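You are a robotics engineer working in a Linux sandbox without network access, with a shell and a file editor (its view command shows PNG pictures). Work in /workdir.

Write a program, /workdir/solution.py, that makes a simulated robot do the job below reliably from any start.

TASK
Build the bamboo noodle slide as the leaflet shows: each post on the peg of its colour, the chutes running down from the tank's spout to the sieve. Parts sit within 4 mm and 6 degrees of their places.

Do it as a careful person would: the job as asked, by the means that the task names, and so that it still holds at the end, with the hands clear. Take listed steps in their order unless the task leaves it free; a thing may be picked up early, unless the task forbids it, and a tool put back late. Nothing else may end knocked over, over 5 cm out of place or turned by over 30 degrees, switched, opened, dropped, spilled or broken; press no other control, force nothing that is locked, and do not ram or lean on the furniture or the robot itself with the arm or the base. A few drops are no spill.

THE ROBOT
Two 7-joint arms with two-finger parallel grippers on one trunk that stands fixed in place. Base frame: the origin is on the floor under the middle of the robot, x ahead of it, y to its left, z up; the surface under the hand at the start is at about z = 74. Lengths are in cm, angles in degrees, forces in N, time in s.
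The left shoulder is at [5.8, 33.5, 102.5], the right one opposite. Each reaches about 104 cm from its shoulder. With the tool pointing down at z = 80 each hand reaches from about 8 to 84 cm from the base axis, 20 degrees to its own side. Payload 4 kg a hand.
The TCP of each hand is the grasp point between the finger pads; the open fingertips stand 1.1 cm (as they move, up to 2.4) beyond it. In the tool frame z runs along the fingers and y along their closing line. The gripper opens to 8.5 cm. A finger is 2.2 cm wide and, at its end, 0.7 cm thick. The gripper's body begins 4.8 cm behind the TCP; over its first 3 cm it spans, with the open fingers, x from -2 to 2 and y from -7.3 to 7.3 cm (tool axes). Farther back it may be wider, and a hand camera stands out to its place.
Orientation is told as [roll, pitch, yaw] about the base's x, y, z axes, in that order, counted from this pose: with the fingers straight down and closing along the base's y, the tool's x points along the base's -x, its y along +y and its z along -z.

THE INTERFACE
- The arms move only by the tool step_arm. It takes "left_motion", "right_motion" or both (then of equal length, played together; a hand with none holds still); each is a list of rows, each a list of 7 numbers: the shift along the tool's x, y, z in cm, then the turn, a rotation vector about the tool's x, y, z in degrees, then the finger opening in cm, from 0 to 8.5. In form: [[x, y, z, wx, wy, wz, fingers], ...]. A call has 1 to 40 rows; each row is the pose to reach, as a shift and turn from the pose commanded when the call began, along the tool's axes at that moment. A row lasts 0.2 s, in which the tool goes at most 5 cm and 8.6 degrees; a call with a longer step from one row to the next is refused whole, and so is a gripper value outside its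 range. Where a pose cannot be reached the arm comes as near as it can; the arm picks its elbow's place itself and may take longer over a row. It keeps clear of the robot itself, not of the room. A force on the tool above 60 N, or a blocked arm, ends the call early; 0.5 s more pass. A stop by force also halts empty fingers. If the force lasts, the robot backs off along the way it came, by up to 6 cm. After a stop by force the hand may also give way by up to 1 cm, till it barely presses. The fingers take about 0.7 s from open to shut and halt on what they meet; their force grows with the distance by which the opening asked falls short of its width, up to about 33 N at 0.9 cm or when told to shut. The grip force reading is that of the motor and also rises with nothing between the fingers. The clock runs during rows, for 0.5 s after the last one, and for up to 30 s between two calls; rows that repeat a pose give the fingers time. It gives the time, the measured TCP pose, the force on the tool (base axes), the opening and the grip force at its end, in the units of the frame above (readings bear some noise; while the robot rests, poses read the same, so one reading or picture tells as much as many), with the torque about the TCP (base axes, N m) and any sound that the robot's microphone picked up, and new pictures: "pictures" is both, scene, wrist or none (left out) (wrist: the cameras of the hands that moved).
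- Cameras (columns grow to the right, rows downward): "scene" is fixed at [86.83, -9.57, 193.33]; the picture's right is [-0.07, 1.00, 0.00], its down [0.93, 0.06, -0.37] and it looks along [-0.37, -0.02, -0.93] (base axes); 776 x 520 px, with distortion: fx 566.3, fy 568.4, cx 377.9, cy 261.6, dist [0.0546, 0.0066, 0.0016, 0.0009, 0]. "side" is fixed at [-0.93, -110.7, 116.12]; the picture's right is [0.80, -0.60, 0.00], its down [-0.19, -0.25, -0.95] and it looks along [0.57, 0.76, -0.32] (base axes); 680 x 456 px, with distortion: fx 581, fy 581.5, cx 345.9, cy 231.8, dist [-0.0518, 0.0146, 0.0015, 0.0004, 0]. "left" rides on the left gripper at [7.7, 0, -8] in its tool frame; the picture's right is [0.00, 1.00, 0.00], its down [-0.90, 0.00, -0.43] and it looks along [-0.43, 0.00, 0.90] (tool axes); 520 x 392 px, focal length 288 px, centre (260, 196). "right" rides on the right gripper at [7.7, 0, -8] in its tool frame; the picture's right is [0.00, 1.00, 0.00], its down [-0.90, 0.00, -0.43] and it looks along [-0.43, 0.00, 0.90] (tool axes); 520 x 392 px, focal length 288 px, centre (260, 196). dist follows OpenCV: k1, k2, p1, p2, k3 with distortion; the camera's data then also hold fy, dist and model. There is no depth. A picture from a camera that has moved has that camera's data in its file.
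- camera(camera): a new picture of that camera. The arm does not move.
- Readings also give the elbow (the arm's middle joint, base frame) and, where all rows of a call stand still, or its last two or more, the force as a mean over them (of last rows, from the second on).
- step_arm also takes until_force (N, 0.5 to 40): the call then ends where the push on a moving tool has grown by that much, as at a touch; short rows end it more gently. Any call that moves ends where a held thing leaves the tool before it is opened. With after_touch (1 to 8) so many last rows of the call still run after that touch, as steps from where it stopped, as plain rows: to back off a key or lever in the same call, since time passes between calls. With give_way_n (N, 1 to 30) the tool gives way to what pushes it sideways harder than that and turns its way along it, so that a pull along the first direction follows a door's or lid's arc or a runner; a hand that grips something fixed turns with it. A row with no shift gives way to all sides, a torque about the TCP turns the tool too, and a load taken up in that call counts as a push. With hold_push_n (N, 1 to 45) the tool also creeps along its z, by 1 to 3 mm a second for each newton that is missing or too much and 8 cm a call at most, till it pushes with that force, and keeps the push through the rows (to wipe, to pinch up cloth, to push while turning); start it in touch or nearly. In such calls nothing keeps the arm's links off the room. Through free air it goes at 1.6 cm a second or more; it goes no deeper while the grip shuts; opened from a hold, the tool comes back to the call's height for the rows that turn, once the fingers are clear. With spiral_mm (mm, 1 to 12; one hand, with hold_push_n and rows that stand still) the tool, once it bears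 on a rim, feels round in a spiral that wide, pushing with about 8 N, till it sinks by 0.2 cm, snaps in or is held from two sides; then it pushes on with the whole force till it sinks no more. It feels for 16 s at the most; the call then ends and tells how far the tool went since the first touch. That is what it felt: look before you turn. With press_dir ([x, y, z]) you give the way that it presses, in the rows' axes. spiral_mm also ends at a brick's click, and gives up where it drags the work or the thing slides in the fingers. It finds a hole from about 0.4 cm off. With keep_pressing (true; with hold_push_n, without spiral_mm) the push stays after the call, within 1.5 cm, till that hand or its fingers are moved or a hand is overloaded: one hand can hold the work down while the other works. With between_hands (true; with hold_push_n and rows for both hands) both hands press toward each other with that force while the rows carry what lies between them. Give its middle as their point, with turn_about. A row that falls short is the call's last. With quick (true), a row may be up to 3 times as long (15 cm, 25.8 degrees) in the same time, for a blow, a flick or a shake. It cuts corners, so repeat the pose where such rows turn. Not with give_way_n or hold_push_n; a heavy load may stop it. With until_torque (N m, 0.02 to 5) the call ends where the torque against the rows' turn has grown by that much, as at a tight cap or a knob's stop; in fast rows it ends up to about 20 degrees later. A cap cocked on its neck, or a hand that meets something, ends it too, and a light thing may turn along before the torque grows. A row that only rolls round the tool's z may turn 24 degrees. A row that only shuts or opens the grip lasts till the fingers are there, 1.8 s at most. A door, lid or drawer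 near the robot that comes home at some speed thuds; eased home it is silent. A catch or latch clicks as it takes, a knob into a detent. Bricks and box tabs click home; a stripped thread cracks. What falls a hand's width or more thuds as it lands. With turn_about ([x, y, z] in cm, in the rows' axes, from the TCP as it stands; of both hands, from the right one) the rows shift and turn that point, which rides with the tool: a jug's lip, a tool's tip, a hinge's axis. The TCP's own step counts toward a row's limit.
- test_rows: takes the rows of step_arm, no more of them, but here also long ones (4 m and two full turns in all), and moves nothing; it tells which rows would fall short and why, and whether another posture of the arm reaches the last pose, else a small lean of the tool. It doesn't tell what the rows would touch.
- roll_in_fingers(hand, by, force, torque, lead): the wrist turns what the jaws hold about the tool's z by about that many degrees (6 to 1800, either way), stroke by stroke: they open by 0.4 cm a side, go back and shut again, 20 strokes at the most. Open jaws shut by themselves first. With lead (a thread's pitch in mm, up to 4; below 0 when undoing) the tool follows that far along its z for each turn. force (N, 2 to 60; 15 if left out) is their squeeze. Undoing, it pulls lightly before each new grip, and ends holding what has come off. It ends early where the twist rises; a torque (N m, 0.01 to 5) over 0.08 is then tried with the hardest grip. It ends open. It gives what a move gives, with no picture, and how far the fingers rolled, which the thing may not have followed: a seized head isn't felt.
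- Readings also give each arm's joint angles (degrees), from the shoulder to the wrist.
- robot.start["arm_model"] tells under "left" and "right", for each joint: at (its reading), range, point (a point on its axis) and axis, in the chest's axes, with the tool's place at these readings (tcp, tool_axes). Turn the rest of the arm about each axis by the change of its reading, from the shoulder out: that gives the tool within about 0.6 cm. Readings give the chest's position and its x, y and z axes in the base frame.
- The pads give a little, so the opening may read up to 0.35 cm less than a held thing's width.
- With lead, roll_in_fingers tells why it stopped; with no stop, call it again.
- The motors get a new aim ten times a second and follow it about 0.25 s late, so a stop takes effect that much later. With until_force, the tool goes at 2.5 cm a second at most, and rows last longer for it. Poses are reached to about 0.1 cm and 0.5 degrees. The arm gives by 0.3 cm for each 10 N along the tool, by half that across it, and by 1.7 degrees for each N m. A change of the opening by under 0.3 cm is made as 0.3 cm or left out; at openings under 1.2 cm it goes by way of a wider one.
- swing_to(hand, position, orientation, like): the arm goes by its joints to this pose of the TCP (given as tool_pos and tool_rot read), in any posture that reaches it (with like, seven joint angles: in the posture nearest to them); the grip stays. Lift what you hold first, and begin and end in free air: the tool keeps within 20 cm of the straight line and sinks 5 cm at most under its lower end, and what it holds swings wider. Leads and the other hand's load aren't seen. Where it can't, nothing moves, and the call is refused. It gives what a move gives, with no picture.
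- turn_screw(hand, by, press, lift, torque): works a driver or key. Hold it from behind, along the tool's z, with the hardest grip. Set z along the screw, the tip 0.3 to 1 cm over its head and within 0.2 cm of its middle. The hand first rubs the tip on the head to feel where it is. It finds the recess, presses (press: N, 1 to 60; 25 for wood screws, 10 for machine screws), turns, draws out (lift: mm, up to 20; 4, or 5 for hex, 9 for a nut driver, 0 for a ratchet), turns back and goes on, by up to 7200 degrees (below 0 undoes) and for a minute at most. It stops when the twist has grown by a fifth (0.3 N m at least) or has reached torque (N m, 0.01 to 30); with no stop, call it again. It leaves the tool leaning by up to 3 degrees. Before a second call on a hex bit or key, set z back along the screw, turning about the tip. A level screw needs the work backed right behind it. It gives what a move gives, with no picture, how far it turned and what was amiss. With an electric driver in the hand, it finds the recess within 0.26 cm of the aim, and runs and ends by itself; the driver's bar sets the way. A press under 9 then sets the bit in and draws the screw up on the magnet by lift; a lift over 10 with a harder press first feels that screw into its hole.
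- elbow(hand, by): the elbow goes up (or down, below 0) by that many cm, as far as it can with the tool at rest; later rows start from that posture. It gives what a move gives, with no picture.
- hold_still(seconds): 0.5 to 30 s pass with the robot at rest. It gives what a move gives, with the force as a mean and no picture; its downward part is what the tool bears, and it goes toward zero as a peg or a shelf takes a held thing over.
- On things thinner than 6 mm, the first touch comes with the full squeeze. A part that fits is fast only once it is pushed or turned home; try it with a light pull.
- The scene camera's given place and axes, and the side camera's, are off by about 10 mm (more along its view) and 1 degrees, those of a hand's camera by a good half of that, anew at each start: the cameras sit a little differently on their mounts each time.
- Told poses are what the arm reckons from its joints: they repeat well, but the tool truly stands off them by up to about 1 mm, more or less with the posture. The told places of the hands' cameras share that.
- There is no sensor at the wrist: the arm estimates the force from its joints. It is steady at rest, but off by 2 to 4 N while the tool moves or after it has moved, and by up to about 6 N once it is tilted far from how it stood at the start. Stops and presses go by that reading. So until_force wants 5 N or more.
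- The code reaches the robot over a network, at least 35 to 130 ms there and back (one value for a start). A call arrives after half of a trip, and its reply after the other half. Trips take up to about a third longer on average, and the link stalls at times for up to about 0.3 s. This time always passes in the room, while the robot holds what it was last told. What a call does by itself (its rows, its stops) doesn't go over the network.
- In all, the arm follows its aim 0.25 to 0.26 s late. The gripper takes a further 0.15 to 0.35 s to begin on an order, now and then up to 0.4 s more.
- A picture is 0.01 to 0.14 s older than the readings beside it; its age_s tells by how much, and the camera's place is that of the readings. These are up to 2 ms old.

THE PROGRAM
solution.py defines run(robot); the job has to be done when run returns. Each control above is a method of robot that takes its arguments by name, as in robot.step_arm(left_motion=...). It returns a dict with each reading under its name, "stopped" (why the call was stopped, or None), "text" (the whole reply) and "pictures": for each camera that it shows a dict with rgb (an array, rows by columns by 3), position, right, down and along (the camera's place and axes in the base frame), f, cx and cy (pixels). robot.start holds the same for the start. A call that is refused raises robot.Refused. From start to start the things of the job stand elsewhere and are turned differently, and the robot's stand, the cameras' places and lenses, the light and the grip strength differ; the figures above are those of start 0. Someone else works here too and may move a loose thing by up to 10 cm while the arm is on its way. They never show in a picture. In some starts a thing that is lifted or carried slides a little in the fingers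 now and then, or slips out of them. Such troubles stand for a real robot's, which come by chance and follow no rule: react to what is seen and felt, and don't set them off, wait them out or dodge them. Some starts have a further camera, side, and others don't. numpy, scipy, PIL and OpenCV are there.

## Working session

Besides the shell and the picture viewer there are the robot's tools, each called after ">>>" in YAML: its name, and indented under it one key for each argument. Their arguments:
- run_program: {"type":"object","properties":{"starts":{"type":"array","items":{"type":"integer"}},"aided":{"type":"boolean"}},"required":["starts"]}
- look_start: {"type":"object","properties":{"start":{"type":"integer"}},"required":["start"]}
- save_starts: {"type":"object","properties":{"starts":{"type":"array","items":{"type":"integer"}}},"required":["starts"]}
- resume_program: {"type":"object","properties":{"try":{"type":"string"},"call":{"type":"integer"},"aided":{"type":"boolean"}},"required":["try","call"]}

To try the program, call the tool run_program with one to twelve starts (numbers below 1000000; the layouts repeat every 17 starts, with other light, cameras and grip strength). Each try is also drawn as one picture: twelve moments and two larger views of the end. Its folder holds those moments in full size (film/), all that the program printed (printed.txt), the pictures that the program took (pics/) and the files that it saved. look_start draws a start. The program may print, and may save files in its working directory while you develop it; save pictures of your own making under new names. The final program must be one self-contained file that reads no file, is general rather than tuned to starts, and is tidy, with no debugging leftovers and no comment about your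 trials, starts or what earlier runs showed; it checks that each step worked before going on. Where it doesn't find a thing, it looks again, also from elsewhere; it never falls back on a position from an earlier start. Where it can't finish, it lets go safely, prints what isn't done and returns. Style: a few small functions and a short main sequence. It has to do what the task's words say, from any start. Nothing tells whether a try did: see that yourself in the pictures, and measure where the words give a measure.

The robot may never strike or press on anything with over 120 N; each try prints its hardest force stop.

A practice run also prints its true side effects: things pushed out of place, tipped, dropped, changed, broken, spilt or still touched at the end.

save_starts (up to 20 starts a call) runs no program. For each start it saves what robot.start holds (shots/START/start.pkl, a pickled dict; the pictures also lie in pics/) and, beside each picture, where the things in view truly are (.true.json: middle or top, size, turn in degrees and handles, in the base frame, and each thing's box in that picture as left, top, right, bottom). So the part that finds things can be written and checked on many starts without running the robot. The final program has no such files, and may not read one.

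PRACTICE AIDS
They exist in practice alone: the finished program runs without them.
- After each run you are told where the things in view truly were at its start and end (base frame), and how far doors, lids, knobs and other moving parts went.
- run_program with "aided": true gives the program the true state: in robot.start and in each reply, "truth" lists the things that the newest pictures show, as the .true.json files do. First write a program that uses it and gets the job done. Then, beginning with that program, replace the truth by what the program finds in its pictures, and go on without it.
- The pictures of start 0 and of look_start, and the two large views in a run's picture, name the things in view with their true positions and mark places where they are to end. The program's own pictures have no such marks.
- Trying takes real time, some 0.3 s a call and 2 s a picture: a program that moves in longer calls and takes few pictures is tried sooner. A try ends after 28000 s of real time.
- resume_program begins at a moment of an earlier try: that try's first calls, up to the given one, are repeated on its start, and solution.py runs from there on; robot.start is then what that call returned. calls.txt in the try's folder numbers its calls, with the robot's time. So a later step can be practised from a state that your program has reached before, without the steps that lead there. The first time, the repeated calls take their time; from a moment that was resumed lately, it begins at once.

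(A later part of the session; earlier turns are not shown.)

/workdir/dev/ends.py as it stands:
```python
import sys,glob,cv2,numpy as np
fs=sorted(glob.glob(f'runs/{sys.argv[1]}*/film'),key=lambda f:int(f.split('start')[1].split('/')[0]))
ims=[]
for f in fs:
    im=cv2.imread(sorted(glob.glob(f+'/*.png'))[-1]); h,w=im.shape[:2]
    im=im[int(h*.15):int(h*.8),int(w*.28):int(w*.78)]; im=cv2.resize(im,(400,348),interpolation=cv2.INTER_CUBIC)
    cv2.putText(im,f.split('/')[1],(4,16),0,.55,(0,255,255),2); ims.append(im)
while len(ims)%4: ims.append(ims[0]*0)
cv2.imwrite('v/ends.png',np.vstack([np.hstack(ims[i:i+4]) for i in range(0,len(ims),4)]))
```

>>> run_program:
  starts: [129,130,131,132,133,134,135,136,137,138,139,140]
  aided: false

```text
start 129: the program ran to its end; ended at 689 s after 290 calls; force stops 0; side effects: none; picture: runs/061_start129/film.png
truly, at the start (base frame, cm): noodle slide base middle [43.9, -25.4, 75.7], turned 2.0 degrees; red-banded bamboo post middle [44.1, -2.9, 77.3], turned -65.0 degrees; red-banded bamboo post middle [54.8, 0.1, 77.3], turned -53.0 degrees; yellow-banded bamboo post middle [46.0, 4.2, 79.2], turned -90.0 degrees; yellow-banded bamboo post middle [50.6, -0.6, 79.2], turned -173.0 degrees; blue-banded bamboo post middle [46.0, 10.4, 81.1], turned -90.0 degrees; blue-banded bamboo post middle [52.8, 10.4, 81.1], turned -90.0 degrees; white-banded bamboo post middle [46.0, 16.6, 82.8], turned -90.0 degrees; white-banded bamboo post middle [52.8, 16.6, 82.8], turned -90.0 degrees; bamboo chute middle [39.5, -54.1, 77.2], turned 89.0 degrees; bamboo chute middle [46.3, -54.2, 77.2], turned 89.0 degrees; bamboo chute middle [55.6, -57.5, 76.9], turned -113.0 degrees; bamboo water tank middle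 [60.1, 27.7, 78.0], turned 36.0 degrees; cane spout middle [32.2, 15.4, 75.4], turned -118.0 degrees; tank lid middle [56.6, -6.6, 75.8], turned -170.0 degrees; striped dipping cup middle [39.2, 8.6, 77.1], turned 99.0 degrees
truly, at the end (base frame, cm): noodle slide base middle [43.9, -25.4, 75.7], turned 2.0 degrees; red-banded bamboo post middle [53.3, -34.2, 78.1], turned -64.0 degrees; red-banded bamboo post middle [42.3, -34.5, 78.1], turned -67.0 degrees; yellow-banded bamboo post middle [54.5, -29.7, 80.0], turned -88.0 degrees; yellow-banded bamboo post middle [54.2, -18.7, 80.0], turned -171.0 degrees; blue-banded bamboo post middle [49.7, -17.0, 81.9], turned -133.0 degrees; blue-banded bamboo post middle [38.7, -17.4, 81.9], turned -88.0 degrees; white-banded bamboo post middle [31.4, -14.9, 83.6], turned -88.0 degrees; white-banded bamboo post middle [31.6, -20.1, 83.6], turned -134.0 degrees; bamboo chute middle [44.2, -17.3, 89.6], turned 2.0 degrees; bamboo chute middle [54.3, -24.2, 85.8], turned -88.0 degrees; bamboo chute middle [47.8, -34.4, 82.0], turned -178.0 degrees; bamboo water tank middle [32.3, -17.5, 94.6], turned 3.0 degrees; cane spout middle [37.1, -17.3, 93.9], turned 2.0 degrees; tank lid middle [31.6, -17.5, 99.2], turned -167.0 degrees; striped dipping cup middle [47.9, -25.6, 77.9], turned 86.0 degrees
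Trying again: things have moved.
The slide is built.

start 130: the program ran to its end; ended at 665 s after 303 calls; force stops 0; side effects: none; picture: runs/061_start130/film.png
truly, at the start (base frame, cm): noodle slide base middle [47.0, -24.0, 75.7], turned -90.0 degrees; red-banded bamboo post middle [48.0, -3.0, 77.3], turned -125.0 degrees; red-banded bamboo post middle [73.4, 2.2, 76.5], turned -145.0 degrees; yellow-banded bamboo post middle [51.0, 4.2, 79.2], turned -90.0 degrees; yellow-banded bamboo post middle [29.7, -19.8, 78.4], turned 52.0 degrees; blue-banded bamboo post middle [51.0, 10.4, 81.1], turned -90.0 degrees; blue-banded bamboo post middle [57.8, 10.4, 81.1], turned -90.0 degrees; white-banded bamboo post middle [51.0, 16.6, 82.8], turned -90.0 degrees; white-banded bamboo post middle [57.8, 16.6, 82.8], turned -90.0 degrees; bamboo chute middle [46.5, -53.7, 77.2], turned 92.0 degrees; bamboo chute middle [53.3, -53.5, 77.2], turned 92.0 degrees; bamboo chute middle [60.1, -53.3, 77.2], turned -88.0 degrees; bamboo water tank middle [56.9, 28.1, 78.0], turned -80.0 degrees; cane spout middle [64.8, 17.1, 74.6], turned -3.0 degrees; tank lid middle [29.7, 5.9, 75.8], turned 2.0 degrees; striped dipping cup middle [44.9, 9.6, 77.1], turned 8.0 degrees
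truly, at the end (base frame, cm): noodle slide base middle [47.0, -24.0, 75.7], turned -90.0 degrees; red-banded bamboo post middle [38.0, -33.1, 78.1], turned 176.0 degrees; red-banded bamboo post middle [37.9, -22.1, 78.1], turned -175.0 degrees; yellow-banded bamboo post middle [53.4, -34.5, 80.0], turned -90.0 degrees; yellow-banded bamboo post middle [42.4, -34.5, 80.0], turned 35.0 degrees; blue-banded bamboo post middle [55.2, -18.9, 81.9], turned -90.0 degrees; blue-banded bamboo post middle [55.3, -30.0, 81.9], turned 135.0 degrees; white-banded bamboo post middle [57.8, -11.8, 83.6], turned -105.0 degrees; white-banded bamboo post middle [52.6, -11.8, 83.6], turned -90.0 degrees; bamboo chute middle [37.9, -27.6, 82.0], turned 90.0 degrees; bamboo chute middle [48.0, -34.5, 85.8], turned -180.0 degrees; bamboo chute middle [55.3, -24.4, 89.6], turned -90.0 degrees; bamboo water tank middle [55.2, -12.6, 94.6], turned -91.0 degrees; cane spout middle [55.2, -17.3, 93.9], turned 90.0 degrees; tank lid middle [55.2, -11.9, 99.2], turned -74.0 degrees; striped dipping cup middle [46.8, -28.0, 77.9], turned -37.0 degrees
The slide is built.

start 131: the program ran to its end; ended at 686 s after 291 calls; force stops 0; side effects: none; picture: runs/061_start131/film.png
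truly, at the start (base frame, cm): noodle slide base middle [46.2, -21.8, 75.7], turned 6.0 degrees; red-banded bamboo post middle [51.0, -2.0, 77.3], turned -90.0 degrees; red-banded bamboo post middle [47.1, 15.7, 77.3], turned 99.0 degrees; yellow-banded bamboo post middle [51.0, 4.2, 79.2], turned -90.0 degrees; yellow-banded bamboo post middle [58.3, 26.4, 78.4], turned -41.0 degrees; blue-banded bamboo post middle [51.0, 10.4, 81.1], turned -90.0 degrees; blue-banded bamboo post middle [57.8, 10.4, 81.1], turned -90.0 degrees; white-banded bamboo post middle [51.0, 16.6, 82.8], turned -90.0 degrees; white-banded bamboo post middle [57.8, 16.6, 82.8], turned -90.0 degrees; bamboo chute middle [44.9, -56.2, 77.2], turned 108.0 degrees; bamboo chute middle [51.3, -54.1, 77.2], turned 108.0 degrees; bamboo chute middle [57.8, -51.9, 77.2], turned -72.0 degrees; bamboo water tank middle [71.4, 25.5, 78.0], turned 127.0 degrees; cane spout middle [33.6, 23.0, 74.6], turned 134.0 degrees; tank lid middle [35.2, 6.7, 76.1], turned -90.0 degrees; striped dipping cup middle [43.2, 6.7, 77.1], turned -90.0 degrees
truly, at the end (base frame, cm): noodle slide base middle [46.2, -21.8, 75.7], turned 6.0 degrees; red-banded bamboo post middle [56.2, -29.9, 78.1], turned -85.0 degrees; red-banded bamboo post middle [45.2, -31.0, 78.1], turned -89.0 degrees; yellow-banded bamboo post middle [56.0, -14.3, 80.0], turned -84.0 degrees; yellow-banded bamboo post middle [57.1, -25.3, 80.0], turned -50.0 degrees; blue-banded bamboo post middle [40.4, -14.2, 81.9], turned -84.0 degrees; blue-banded bamboo post middle [51.3, -13.0, 81.9], turned 6.0 degrees; white-banded bamboo post middle [33.5, -17.5, 83.6], turned -144.0 degrees; white-banded bamboo post middle [32.9, -12.4, 83.6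], turned -84.0 degrees; bamboo chute middle [45.8, -13.6, 89.6], turned 6.0 degrees; bamboo chute middle [50.7, -30.4, 82.0], turned -174.0 degrees; bamboo chute middle [56.5, -19.8, 85.8], turned -84.0 degrees; bamboo water tank middle [34.0, -14.8, 94.6], turned 7.0 degrees; cane spout middle [38.8, -14.2, 93.9], turned 7.0 degrees; tank lid middle [33.3, -14.9, 99.2], turned -83.0 degrees; striped dipping cup middle [50.3, -21.8, 77.9], turned -84.0 degrees
The slide is built.

start 132: the program ran to its end; ended at 661 s after 281 calls; force stops 0; side effects: none; picture: runs/061_start132/film.png
truly, at the start (base frame, cm): noodle slide base middle [52.0, -14.0, 75.7], turned -90.0 degrees; red-banded bamboo post middle [46.5, 7.8, 77.3], turned 83.0 degrees; red-banded bamboo post middle [82.4, 20.6, 76.5], turned 164.0 degrees; yellow-banded bamboo post middle [56.0, 14.2, 79.2], turned -90.0 degrees; yellow-banded bamboo post middle [47.8, 24.1, 79.2], turned -128.0 degrees; blue-banded bamboo post middle [56.0, 20.4, 81.1], turned -90.0 degrees; blue-banded bamboo post middle [62.8, 20.4, 81.1], turned -90.0 degrees; white-banded bamboo post middle [56.0, 26.6, 82.8], turned -90.0 degrees; white-banded bamboo post middle [62.8, 26.6, 82.8], turned -90.0 degrees; bamboo chute middle [52.9, -44.9, 77.2], turned 93.0 degrees; bamboo chute middle [60.5, -53.4, 77.2], turned -87.0 degrees; bamboo chute middle [66.5, -44.1, 77.2], turned -87.0 degrees; bamboo water tank middle [48.3, 33.2, 78.0], turned 93.0 degrees; cane spout middle [56.8, 33.7, 74.6], turned 31.0 degrees; tank lid middle [37.5, 32.0, 75.7], turned -5.0 degrees; striped dipping cup middle [48.2, 16.7, 77.1], turned -90.0 degrees
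truly, at the end (base frame, cm): noodle slide base middle [52.0, -14.0, 75.7], turned -90.0 degrees; red-banded bamboo post middle [42.9, -23.1, 78.1], turned 82.0 degrees; yellow-banded bamboo post middle [58.4, -24.5, 80.0], turned -90.0 degrees; yellow-banded bamboo post middle [47.4, -24.5, 80.0], turned 156.0 degrees; blue-banded bamboo post middle [60.2, -20.0, 81.9], turned 135.0 degrees; blue-banded bamboo post middle [60.2, -9.0, 81.9], turned -105.0 degrees; white-banded bamboo post middle [57.6, -1.8, 83.6], turned -90.0 degrees; white-banded bamboo post middle [62.8, -1.8, 83.6], turned -75.0 degrees; bamboo chute middle [43.0, -17.6, 82.0], turned 90.0 degrees; bamboo chute middle [60.2, -14.5, 89.6], turned -90.0 degrees; bamboo chute middle [52.9, -24.5, 85.8], turned 180.0 degrees; bamboo water tank middle [60.2, -2.6, 94.6], turned -90.0 degrees; cane spout middle [60.2, -7.3, 93.9], turned -89.0 degrees; tank lid middle [60.2, -1.9, 99.2], turned -170.0 degrees; striped dipping cup middle [51.6, -18.1, 77.9], turned -60.0 degrees; striped dipping cup middle [52.6, -10.2, 77.9], turned -103.0 degrees
The slide is built.

start 133: the program ran to its end; ended at 670 s after 291 calls; force stops 0; side effects: none; picture: runs/061_start133/film.png
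truly, at the start (base frame, cm): noodle slide base middle [52.1, -28.3, 75.7], turned -90.0 degrees; red-banded bamboo post middle [56.0, -7.0, 77.3], turned -90.0 degrees; red-banded bamboo post middle [40.5, 18.8, 76.5], turned 89.0 degrees; yellow-banded bamboo post middle [56.0, -0.8, 79.2], turned -90.0 degrees; yellow-banded bamboo post middle [73.4, 15.2, 78.4], turned 116.0 degrees; blue-banded bamboo post middle [56.0, 5.4, 81.1], turned -90.0 degrees; blue-banded bamboo post middle [62.8, 5.4, 81.1], turned -90.0 degrees; white-banded bamboo post middle [56.0, 11.6, 82.8], turned -90.0 degrees; white-banded bamboo post middle [62.8, 11.6, 82.8], turned -90.0 degrees; bamboo chute middle [52.1, -60.1, 77.2], turned 87.0 degrees; bamboo chute middle [58.9, -60.5, 77.2], turned 87.0 degrees; bamboo chute middle [72.6, -67.2, 76.9], turned -16.0 degrees; bamboo water tank middle [52.1, 23.2, 78.0], turned -83.0 degrees; cane spout middle [32.2, 11.6, 74.6], turned 114.0 degrees; tank lid middle [62.7, 19.8, 75.3], turned 147.0 degrees; striped dipping cup middle [48.2, 1.7, 77.1], turned -90.0 degrees
truly, at the end (base frame, cm): noodle slide base middle [52.1, -28.3, 75.7], turned -90.0 degrees; red-banded bamboo post middle [42.9, -26.4, 78.1], turned -90.0 degrees; red-banded bamboo post middle [43.0, -37.4, 78.1], turned 89.0 degrees; yellow-banded bamboo post middle [58.5, -38.7, 80.0], turned -90.0 degrees; yellow-banded bamboo post middle [47.5, -38.8, 80.0], turned 118.0 degrees; blue-banded bamboo post middle [60.2, -23.2, 81.9], turned -90.0 degrees; blue-banded bamboo post middle [60.3, -34.2, 81.9], turned 90.0 degrees; white-banded bamboo post middle [57.6, -16.1, 83.6], turned -105.0 degrees; white-banded bamboo post middle [62.8, -16.0, 83.6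], turned -90.0 degrees; bamboo chute middle [53.0, -38.8, 85.8], turned -180.0 degrees; bamboo chute middle [60.3, -28.7, 89.6], turned -90.0 degrees; bamboo chute middle [43.0, -31.9, 82.0], turned 91.0 degrees; bamboo water tank middle [60.2, -16.8, 94.6], turned -90.0 degrees; cane spout middle [60.2, -21.6, 93.9], turned -90.0 degrees; tank lid middle [60.2, -16.1, 99.2], turned 133.0 degrees; striped dipping cup middle [52.6, -24.5, 77.9], turned -88.0 degrees
Trying again: the yellow post does not sit in its place.
The slide is built.

start 134: the program ran to its end; ended at 738 s after 315 calls; force stops 0; side effects: none; picture: runs/061_start134/film.png
truly, at the start (base frame, cm): noodle slide base middle [52.4, -29.0, 75.7], turned -91.0 degrees; red-banded bamboo post middle [56.0, -7.0, 77.3], turned -90.0 degrees; red-banded bamboo post middle [65.9, 19.2, 76.5], turned -83.0 degrees; yellow-banded bamboo post middle [56.0, -0.8, 79.2], turned -90.0 degrees; yellow-banded bamboo post middle [39.2, 12.9, 79.2], turned -33.0 degrees; blue-banded bamboo post middle [56.0, 5.4, 81.1], turned -90.0 degrees; blue-banded bamboo post middle [62.8, 5.4, 81.1], turned -90.0 degrees; white-banded bamboo post middle [56.0, 11.6, 82.8], turned -90.0 degrees; white-banded bamboo post middle [62.8, 11.6, 82.8], turned -90.0 degrees; bamboo chute middle [49.6, -59.6, 77.2], turned 90.0 degrees; bamboo chute middle [40.6, -79.1, 76.4], turned -170.0 degrees; bamboo chute middle [62.0, -54.7, 77.2], turned 137.0 degrees; bamboo water tank middle [47.4, 9.3, 78.8], turned -90.0 degrees; cane spout middle [69.7, 10.5, 74.6], turned -68.0 degrees; tank lid middle [51.5, 20.2, 75.3], turned -111.0 degrees; striped dipping cup middle [48.0, -6.8, 77.1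], turned -141.0 degrees
truly, at the end (base frame, cm): noodle slide base middle [52.4, -29.0, 75.7], turned -91.0 degrees; red-banded bamboo post middle [43.3, -37.9, 78.1], turned -91.0 degrees; red-banded bamboo post middle [43.3, -27.0, 78.1], turned -132.0 degrees; yellow-banded bamboo post middle [58.7, -39.5, 80.0], turned -90.0 degrees; yellow-banded bamboo post middle [47.7, -39.4, 80.0], turned -34.0 degrees; blue-banded bamboo post middle [60.6, -24.1, 81.9], turned -106.0 degrees; blue-banded bamboo post middle [60.6, -35.0, 81.9], turned 90.0 degrees; white-banded bamboo post middle [63.3, -16.9, 83.6], turned -105.0 degrees; white-banded bamboo post middle [58.1, -16.8, 83.6], turned -91.0 degrees; bamboo chute middle [60.6, -29.5, 89.6], turned -90.0 degrees; bamboo chute middle [53.3, -39.5, 85.8], turned 179.0 degrees; bamboo chute middle [43.3, -32.5, 82.0], turned 89.0 degrees; bamboo water tank middle [60.7, -17.6, 94.6], turned -90.0 degrees; cane spout middle [60.7, -22.4, 93.9], turned -90.0 degrees; tank lid middle [60.8, -16.9, 99.2], turned -112.0 degrees; striped dipping cup middle [53.0, -25.2, 77.9], turned -143.0 degrees
Trying again: the tank did not lift.
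Trying again: the right hand was stopped on its way.
The slide is built.

start 135: the program ran to its end; ended at 2106 s after 885 calls; force stops 2, the hardest at 80 N; side effects: none; picture: runs/061_start135/film.png
truly, at the start (base frame, cm): noodle slide base middle [47.7, -25.0, 75.7], turned -89.0 degrees; red-banded bamboo post middle [51.0, -2.0, 77.3], turned -90.0 degrees; red-banded bamboo post middle [73.9, 9.4, 76.5], turned 60.0 degrees; yellow-banded bamboo post middle [51.0, 4.2, 79.2], turned -90.0 degrees; yellow-banded bamboo post middle [58.1, 6.0, 79.2], turned 22.0 degrees; blue-banded bamboo post middle [51.0, 10.4, 81.1], turned -90.0 degrees; blue-banded bamboo post middle [57.8, 10.4, 81.1], turned -90.0 degrees; white-banded bamboo post middle [51.0, 16.6, 82.8], turned -90.0 degrees; white-banded bamboo post middle [57.8, 16.6, 82.8], turned -90.0 degrees; bamboo chute middle [47.1, -55.4, 77.2], turned 94.0 degrees; bamboo chute middle [54.2, -60.7, 77.2], turned -89.0 degrees; bamboo chute middle [60.7, -54.5, 77.2], turned -86.0 degrees; bamboo water tank middle [31.7, 23.3, 78.4], turned 10.0 degrees; cane spout middle [33.6, 10.1, 75.4], turned -178.0 degrees; tank lid middle [44.7, 27.9, 75.3], turned 166.0 degrees; striped dipping cup middle [43.2, 6.7, 77.1], turned -90.0 degrees
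truly, at the end (base frame, cm): noodle slide base middle [47.9, -25.3, 75.7], turned -90.0 degrees; red-banded bamboo post middle [38.9, -23.4, 78.1], turned -90.0 degrees; red-banded bamboo post middle [38.8, -34.3, 78.1], turned 25.0 degrees; yellow-banded bamboo post middle [54.3, -35.8, 80.0], turned -90.0 degrees; yellow-banded bamboo post middle [43.3, -35.7, 80.0], turned 37.0 degrees; blue-banded bamboo post middle [56.3, -20.1, 82.0], turned -104.0 degrees; blue-banded bamboo post middle [56.1, -31.3, 81.9], turned 113.0 degrees; white-banded bamboo post middle [53.6, -13.1, 83.6], turned -105.0 degrees; white-banded bamboo post middle [58.8, -13.1, 83.6], turned -92.0 degrees; bamboo chute middle [38.8, -28.9, 82.0], turned 89.0 degrees; bamboo chute middle [48.8, -35.8, 85.8], turned 179.0 degrees; bamboo chute middle [56.6, -25.1, 90.2], turned -90.0 degrees; bamboo water tank middle [56.2, -14.0, 94.6], turned -90.0 degrees; cane spout middle [14.4, -11.0, 5.2], turned -164.0 degrees; tank lid middle [56.2, -13.2, 99.2], turned 167.0 degrees; striped dipping cup middle [47.5, -29.3, 77.9], turned -46.0 degrees
Trying again: the right hand was stopped on its way.
Trying again: the left hand was stopped on its way.
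Trying again: things have moved.
Trying again: the right hand was stopped on its way.
Trying again: the base is not where it was.
Trying again: the right hand was stopped on its way.
Trying again: the right hand was stopped on its way.
Trying again: the left hand was stopped on its way.
Trying again: the right hand was stopped on its way.
Trying again: the right hand was stopped on its way.
Trying again: things have moved.
Trying again: things have moved.
Trying again: things have moved.
Trying again: things have moved.
Trying again: no lid is to be seen.
Trying again: no lid is to be seen.
Trying again: no lid is to be seen.
Trying again: no lid is to be seen.
Trying again: no lid is to be seen.
Trying again: no lid is to be seen.
Trying again: no lid is to be seen.
Trying again: no lid is to be seen.
Trying again: the right hand was stopped on its way.
Trying again: the lid cannot be reached.
Trying again: no lid is to be seen.
Stopped: the lid could not be put in its place.
Not in place: lid, spout.

start 136: the program ran to its end; ended at 696 s after 296 calls; force stops 0; side effects: none; picture: runs/061_start136/film.png
truly, at the start (base frame, cm): noodle slide base middle [48.6, -19.3, 75.7], turned -91.0 degrees; red-banded bamboo post middle [51.0, 3.0, 77.3], turned -90.0 degrees; red-banded bamboo post middle [37.2, 14.3, 77.3], turned -138.0 degrees; yellow-banded bamboo post middle [51.0, 9.2, 79.2], turned -90.0 degrees; yellow-banded bamboo post middle [61.6, 36.2, 78.4], turned -4.0 degrees; blue-banded bamboo post middle [51.0, 15.4, 81.1], turned -90.0 degrees; blue-banded bamboo post middle [57.8, 15.4, 81.1], turned -90.0 degrees; white-banded bamboo post middle [51.0, 21.6, 82.8], turned -90.0 degrees; white-banded bamboo post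 middle [57.8, 21.6, 82.8], turned -90.0 degrees; bamboo chute middle [44.6, -49.6, 77.2], turned 90.0 degrees; bamboo chute middle [51.4, -49.6, 77.2], turned 90.0 degrees; bamboo chute middle [73.7, -59.7, 76.4], turned -121.0 degrees; bamboo water tank middle [35.6, 24.9, 78.5], turned -142.0 degrees; cane spout middle [54.3, 5.4, 75.4], turned -91.0 degrees; tank lid middle [49.2, 30.4, 75.3], turned -135.0 degrees; striped dipping cup middle [43.2, 11.7, 77.1], turned -90.0 degrees
truly, at the end (base frame, cm): noodle slide base middle [48.6, -19.3, 75.7], turned -91.0 degrees; red-banded bamboo post middle [39.5, -17.3, 78.1], turned -46.0 degrees; red-banded bamboo post middle [39.3, -28.3, 78.1], turned 160.0 degrees; yellow-banded bamboo post middle [54.8, -29.9, 80.0], turned -91.0 degrees; yellow-banded bamboo post middle [43.8, -29.7, 80.0], turned 25.0 degrees; blue-banded bamboo post middle [56.9, -14.5, 81.9], turned -91.0 degrees; blue-banded bamboo post middle [56.7, -25.5, 81.9], turned 134.0 degrees; white-banded bamboo post middle [54.4, -7.3, 83.6], turned -91.0 degrees; white-banded bamboo post middle [59.6, -7.4, 83.6], turned -61.0 degrees; bamboo chute middle [49.3, -29.9, 85.8], turned 179.0 degrees; bamboo chute middle [39.5, -22.8, 82.0], turned 89.0 degrees; bamboo chute middle [56.7, -20.0, 89.6], turned -91.0 degrees; bamboo water tank middle [57.0, -8.1, 94.6], turned -92.0 degrees; cane spout middle [56.8, -12.9, 93.9], turned 88.0 degrees; tank lid middle [57.1, -7.4, 99.2], turned 149.0 degrees; striped dipping cup middle [49.2, -15.6, 77.9], turned -92.0 degrees
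Trying again: the left hand was stopped on its way.
The slide is built.

start 137: the program ran to its end; ended at 640 s after 281 calls; force stops 0; side effects: none; picture: runs/061_start137/film.png
truly, at the start (base frame, cm): noodle slide base middle [50.6, -24.8, 75.7], turned -89.0 degrees; red-banded bamboo post middle [51.0, -2.0, 77.3], turned -90.0 degrees; red-banded bamboo post middle [55.5, -4.5, 77.3], turned 112.0 degrees; yellow-banded bamboo post middle [51.0, 4.2, 79.2], turned -90.0 degrees; yellow-banded bamboo post middle [28.3, 11.4, 78.4], turned 20.0 degrees; blue-banded bamboo post middle [51.0, 10.4, 81.1], turned -90.0 degrees; blue-banded bamboo post middle [57.8, 10.4, 81.1], turned -90.0 degrees; white-banded bamboo post middle [51.0, 16.6, 82.8], turned -90.0 degrees; white-banded bamboo post middle [57.8, 16.6, 82.8], turned -90.0 degrees; bamboo chute middle [47.2, -54.1, 77.2], turned 90.0 degrees; bamboo chute middle [54.0, -54.1, 77.2], turned 90.0 degrees; bamboo chute middle [60.8, -54.1, 77.2], turned -90.0 degrees; bamboo water tank middle [60.2, 26.8, 78.0], turned 53.0 degrees; cane spout middle [26.7, 16.7, 74.6], turned 113.0 degrees; tank lid middle [35.2, 6.7, 76.1], turned -90.0 degrees; striped dipping cup middle [45.5, 9.0, 77.1], turned -179.0 degrees
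truly, at the end (base frame, cm): noodle slide base middle [50.6, -24.8, 75.7], turned -89.0 degrees; red-banded bamboo post middle [41.5, -23.0, 78.1], turned -89.0 degrees; red-banded bamboo post middle [41.6, -34.0, 78.1], turned 100.0 degrees; yellow-banded bamboo post middle [57.2, -35.2, 80.0], turned -90.0 degrees; yellow-banded bamboo post middle [46.2, -35.3, 80.0], turned 20.0 degrees; blue-banded bamboo post middle [58.7, -19.7, 81.9], turned -89.0 degrees; blue-banded bamboo post middle [58.9, -30.7, 81.9], turned 136.0 degrees; white-banded bamboo post middle [56.0, -12.5, 83.6], turned -104.0 degrees; white-banded bamboo post middle [61.3, -12.4, 83.6], turned -89.0 degrees; bamboo chute middle [41.5, -28.5, 82.0], turned 91.0 degrees; bamboo chute middle [58.9, -25.2, 89.6], turned -89.0 degrees; bamboo chute middle [51.7, -35.3, 85.8], turned -180.0 degrees; bamboo water tank middle [58.7, -13.3, 94.6], turned -89.0 degrees; cane spout middle [58.8, -18.1, 93.9], turned 92.0 degrees; tank lid middle [58.7, -12.6, 99.2], turned -90.0 degrees; striped dipping cup middle [50.3, -28.8, 77.9], turned 136.0 degrees
The slide is built.

start 138: the program ran to its end; ended at 791 s after 328 calls; force stops 0; side effects: none; picture: runs/061_start138/film.png
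truly, at the start (base frame, cm): noodle slide base middle [41.9, -8.5, 75.7], turned -90.0 degrees; red-banded bamboo post middle [46.0, 13.0, 77.3], turned -90.0 degrees; red-banded bamboo post middle [65.2, 33.0, 76.5], turned 56.0 degrees; yellow-banded bamboo post middle [46.0, 19.2, 79.2], turned -90.0 degrees; yellow-banded bamboo post middle [23.9, 23.3, 78.4], turned 105.0 degrees; blue-banded bamboo post middle [46.0, 25.4, 81.1], turned -90.0 degrees; blue-banded bamboo post middle [52.8, 25.4, 81.1], turned -90.0 degrees; white-banded bamboo post middle [46.0, 31.6, 82.8], turned -90.0 degrees; white-banded bamboo post middle [52.8, 31.6, 82.8], turned -90.0 degrees; bamboo chute middle [42.3, -40.5, 77.2], turned 83.0 degrees; bamboo chute middle [49.0, -41.3, 77.2], turned 83.0 degrees; bamboo chute middle [63.1, -46.5, 75.7], turned 72.0 degrees; bamboo water tank middle [44.1, 40.6, 78.0], turned -121.0 degrees; cane spout middle [50.1, 12.3, 75.4], turned 107.0 degrees; tank lid middle [32.0, 41.9, 75.3], turned -159.0 degrees; striped dipping cup middle [38.8, 19.4, 77.1], turned 11.0 degrees
truly, at the end (base frame, cm): noodle slide base middle [41.9, -8.5, 75.7], turned -90.0 degrees; red-banded bamboo post middle [32.7, -6.6, 78.1], turned -90.0 degrees; red-banded bamboo post middle [32.8, -17.6, 78.1], turned 57.0 degrees; yellow-banded bamboo post middle [48.3, -19.0, 80.0], turned -89.0 degrees; yellow-banded bamboo post middle [37.3, -19.0, 80.0], turned 105.0 degrees; blue-banded bamboo post middle [50.1, -3.5, 81.9], turned -90.0 degrees; blue-banded bamboo post middle [50.1, -14.4, 81.9], turned 136.0 degrees; white-banded bamboo post middle [47.4, 3.7, 83.6], turned -90.0 degrees; white-banded bamboo post middle [52.7, 3.7, 83.6],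 turned -90.0 degrees; bamboo chute middle [42.8, -18.9, 85.8], turned -180.0 degrees; bamboo chute middle [32.8, -12.1, 82.0], turned 90.0 degrees; bamboo chute middle [50.1, -9.0, 89.6], turned -90.0 degrees; bamboo water tank middle [50.1, 2.9, 94.6], turned -90.0 degrees; cane spout middle [50.1, -1.8, 93.9], turned -90.0 degrees; tank lid middle [50.1, 3.7, 99.2], turned -112.0 degrees; striped dipping cup middle [41.6, -12.4, 77.9], turned 58.0 degrees
Trying again: things have moved.
The slide is built.

start 139: the program ran to its end; ended at 695 s after 306 calls; force stops 0; side effects: none; picture: runs/061_start139/film.png
truly, at the start (base frame, cm): noodle slide base middle [49.2, -23.6, 75.7], turned -90.0 degrees; red-banded bamboo post middle [51.0, -2.0, 77.3], turned -90.0 degrees; red-banded bamboo post middle [33.5, 0.4, 77.3], turned -140.0 degrees; yellow-banded bamboo post middle [51.0, 4.2, 79.2], turned -90.0 degrees; yellow-banded bamboo post middle [63.7, 23.0, 78.4], turned -44.0 degrees; blue-banded bamboo post middle [51.0, 10.4, 81.1], turned -90.0 degrees; blue-banded bamboo post middle [57.8, 10.4, 81.1], turned -90.0 degrees; white-banded bamboo post middle [51.0, 16.6, 82.8], turned -90.0 degrees; white-banded bamboo post middle [57.8, 16.6, 82.8], turned -90.0 degrees; bamboo chute middle [45.9, -54.2, 77.2], turned 89.0 degrees; bamboo chute middle [52.7, -54.3, 77.2], turned 89.0 degrees; bamboo chute middle [59.5, -54.4, 77.2], turned -91.0 degrees; bamboo water tank middle [40.5, 29.1, 78.0], turned 58.0 degrees; cane spout middle [44.2, 14.5, 75.4], turned 33.0 degrees; tank lid middle [35.2, 6.7, 76.1], turned -90.0 degrees; striped dipping cup middle [43.2, 6.7, 77.1], turned -90.0 degrees
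truly, at the end (base frame, cm): noodle slide base middle [49.2, -23.5, 75.7], turned -90.0 degrees; red-banded bamboo post middle [40.1, -21.7, 78.1], turned -90.0 degrees; red-banded bamboo post middle [40.1, -32.6, 78.1], turned -140.0 degrees; yellow-banded bamboo post middle [55.6, -34.0, 80.0], turned -90.0 degrees; yellow-banded bamboo post middle [44.6, -34.1, 80.0], turned -13.0 degrees; blue-banded bamboo post middle [57.4, -18.6, 81.9], turned -90.0 degrees; blue-banded bamboo post middle [57.4, -29.5, 81.9], turned 75.0 degrees; white-banded bamboo post middle [54.8, -11.4, 83.6], turned -105.0 degrees; white-banded bamboo post middle [60.0, -11.4, 83.6], turned -90.0 degrees; bamboo chute middle [40.0, -27.2, 82.0], turned 90.0 degrees; bamboo chute middle [57.4, -24.1, 89.6], turned -90.0 degrees; bamboo chute middle [50.1, -34.0, 85.8], turned -180.0 degrees; bamboo water tank middle [57.4, -12.1, 94.6], turned -90.0 degrees; cane spout middle [57.4, -16.9, 93.9], turned -90.0 degrees; tank lid middle [57.4, -11.3, 99.2], turned -90.0 degrees; striped dipping cup middle [48.8, -27.6, 77.9], turned -45.0 degrees
Trying again: the tub does not sit in its place.
Trying again: things have moved.
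The slide is built.

start 140: the program ran to its end; ended at 723 s after 302 calls; force stops 0; side effects: none; picture: runs/061_start140/film.png
truly, at the start (base frame, cm): noodle slide base middle [43.6, -9.3, 75.7], turned -87.0 degrees; red-banded bamboo post middle [47.6, 11.9, 77.3], turned 151.0 degrees; red-banded bamboo post middle [35.3, 33.6, 77.3], turned 88.0 degrees; yellow-banded bamboo post middle [51.0, 19.2, 79.2], turned -90.0 degrees; yellow-banded bamboo post middle [32.6, 14.9, 79.2], turned -164.0 degrees; blue-banded bamboo post middle [51.0, 25.4, 81.1], turned -90.0 degrees; blue-banded bamboo post middle [57.8, 25.4, 81.1], turned -90.0 degrees; white-banded bamboo post middle [51.0, 31.6, 82.8], turned -90.0 degrees; white-banded bamboo post middle [57.8, 31.6, 82.8], turned -90.0 degrees; bamboo chute middle [47.3, -41.1, 77.2], turned 87.0 degrees; bamboo chute middle [54.1, -41.4, 77.2], turned 87.0 degrees; bamboo chute middle [60.9, -41.7, 77.2], turned -93.0 degrees; bamboo water tank middle [45.1, 39.8, 78.0], turned 5.0 degrees; cane spout middle [64.1, 34.1, 74.6], turned 153.0 degrees; tank lid middle [29.0, 29.1, 75.7], turned 1.0 degrees; striped dipping cup middle [43.2, 21.7, 77.1], turned -90.0 degrees
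truly, at the end (base frame, cm): noodle slide base middle [43.6, -9.3, 75.7], turned -87.0 degrees; red-banded bamboo post middle [35.0, -18.8, 78.1], turned 141.0 degrees; red-banded bamboo post middle [34.5, -7.8, 78.1], turned -29.0 degrees; yellow-banded bamboo post middle [39.6, -20.0, 80.0], turned -132.0 degrees; yellow-banded bamboo post middle [50.5, -19.4, 80.0], turned -162.0 degrees; blue-banded bamboo post middle [52.1, -14.9, 81.9], turned 138.0 degrees; blue-banded bamboo post middle [51.6, -3.9, 81.9], turned -87.0 degrees; white-banded bamboo post middle [53.9, 3.4, 83.6], turned -87.0 degrees; white-banded bamboo post middle [48.6, 3.2, 83.6], turned -87.0 degrees; bamboo chute middle [34.8, -13.3, 82.0], turned 93.0 degrees; bamboo chute middle [51.9, -9.4, 89.6], turned -88.0 degrees; bamboo chute middle [45.1, -19.7, 85.8], turned -177.0 degrees; bamboo water tank middle [51.3, 2.5, 94.6], turned -87.0 degrees; cane spout middle [51.6, -2.2, 93.9], turned 93.0 degrees; tank lid middle [51.3, 3.2, 99.2], turned 60.0 degrees; striped dipping cup middle [43.9, -5.4, 77.9], turned -129.0 degrees
Trying again: the right hand was stopped on its way.
Trying again: things have moved.
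The slide is built.
```

```bash
cd /workdir; cmp solution.py /tmp/final_c.py && echo same; python dev/ends.py 061; ls runs/061_start135; cat runs/061_start135/printed.txt | head -60
```

```text
same
calls.txt
film
film.png
pics
printed.txt
solution.py
Trying again: the right hand was stopped on its way.
Trying again: the left hand was stopped on its way.
Trying again: things have moved.
Trying again: the right hand was stopped on its way.
Trying again: the base is not where it was.
Trying again: the right hand was stopped on its way.
Trying again: the right hand was stopped on its way.
Trying again: the left hand was stopped on its way.
Trying again: the right hand was stopped on its way.
Trying again: the right hand was stopped on its way.
Trying again: things have moved.
Trying again: things have moved.
Trying again: things have moved.
Trying again: things have moved.
Trying again: no lid is to be seen.
Trying again: no lid is to be seen.
Trying again: no lid is to be seen.
Trying again: no lid is to be seen.
Trying again: no lid is to be seen.
Trying again: no lid is to be seen.
Trying again: no lid is to be seen.
Trying again: no lid is to be seen.
Trying again: the right hand was stopped on its way.
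Trying again: the lid cannot be reached.
Trying again: no lid is to be seen.
Stopped: the lid could not be put in its place.
Not in place: lid, spout.
```

View /workdir/runs/061_start135/film.png

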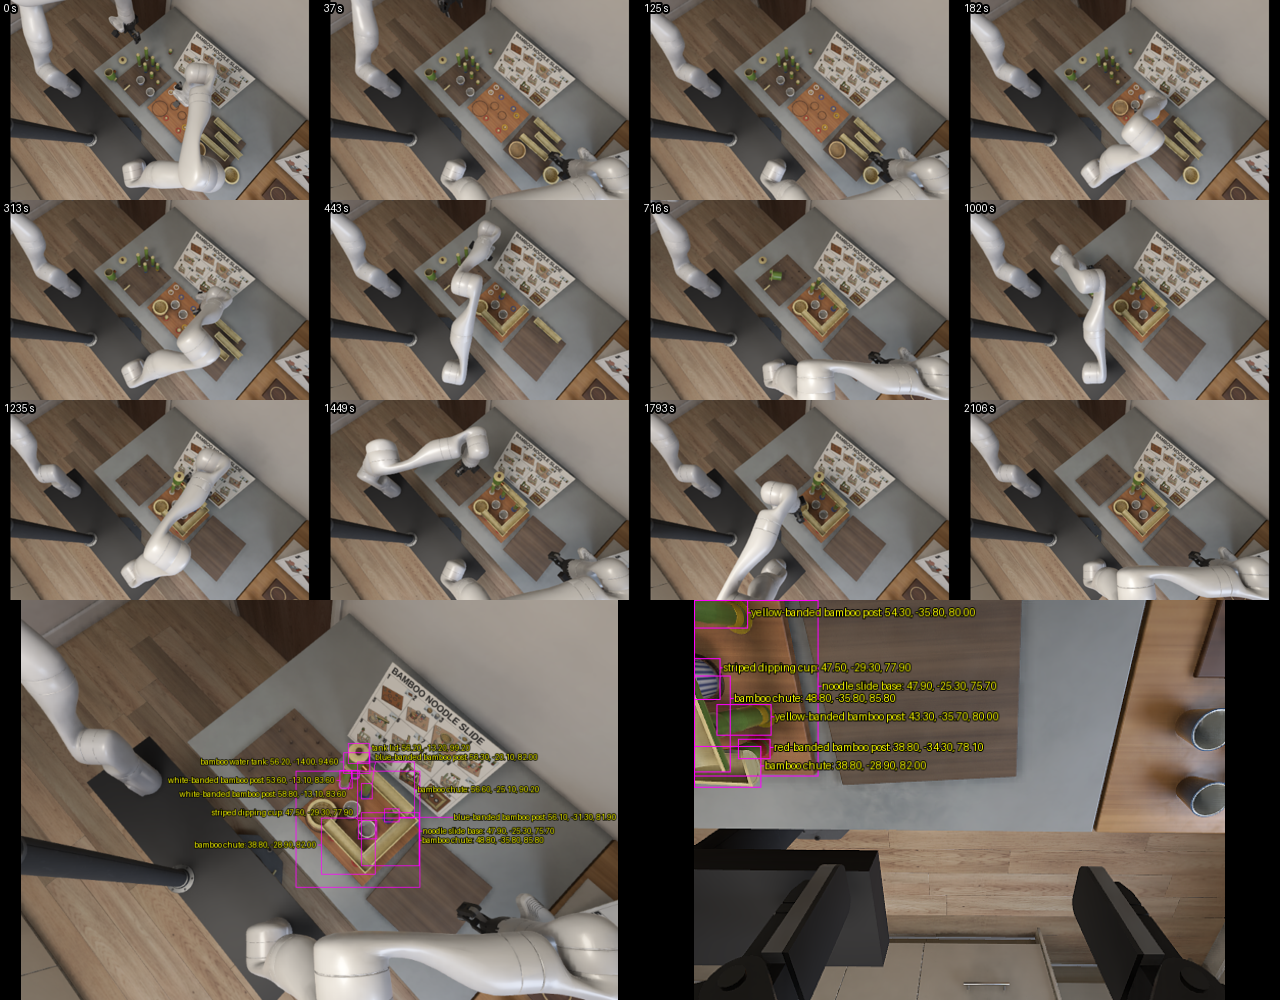

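View /workdir/v/ends.png

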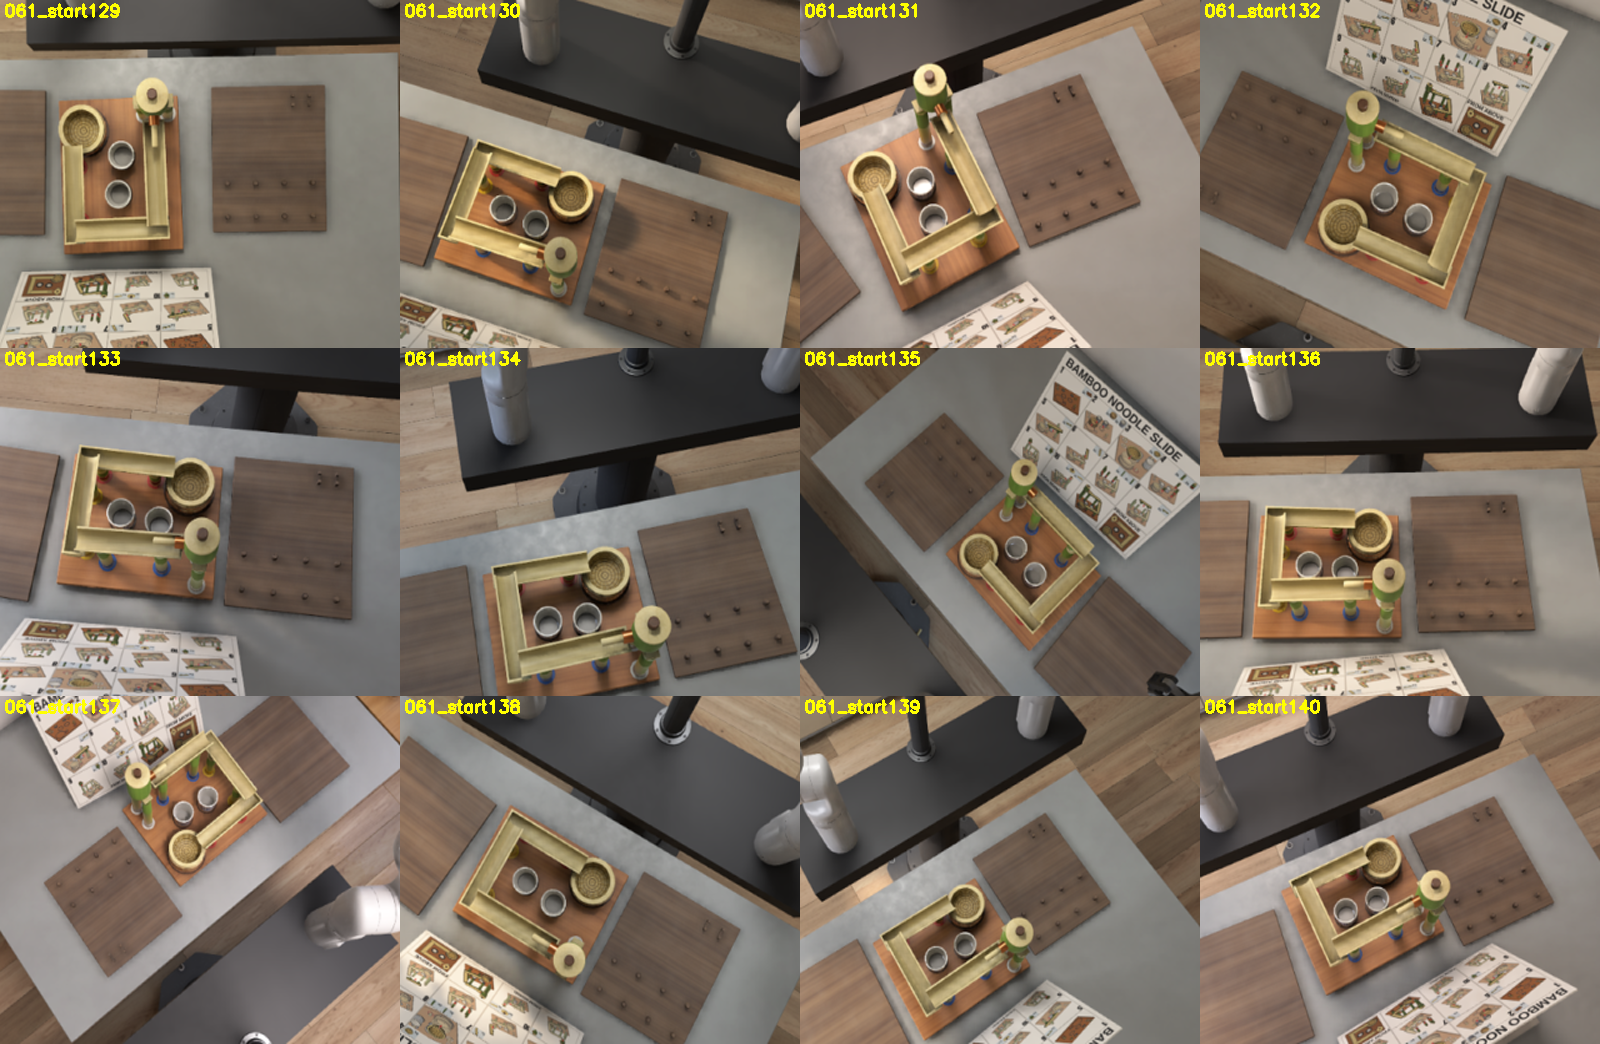

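```bash
cd /workdir; wc -l runs/061_start135/calls.txt; grep -n -i -E "stop|force|thud|left the|slip" runs/061_start135/calls.txt | cut -c1-220 | head -60; sed -n 1,5p runs/061_start135/calls.txt | cut -c1-300; ls runs/061_start135/pics | wc -l; ls runs/061_start135/film
```

```text
885 runs/061_start135/calls.txt
1 6.0 s step_arm
2 10.2 s step_arm
3 10.2 s camera
4 12.8 s step_arm
5 12.8 s camera
666
00_0s.png
01_37s.png
02_125s.png
03_182s.png
04_313s.png
05_443s.png
06_716s.png
07_1000s.png
08_1235s.png
09_1449s.png
10_1793s.png
11_2106s.png
```

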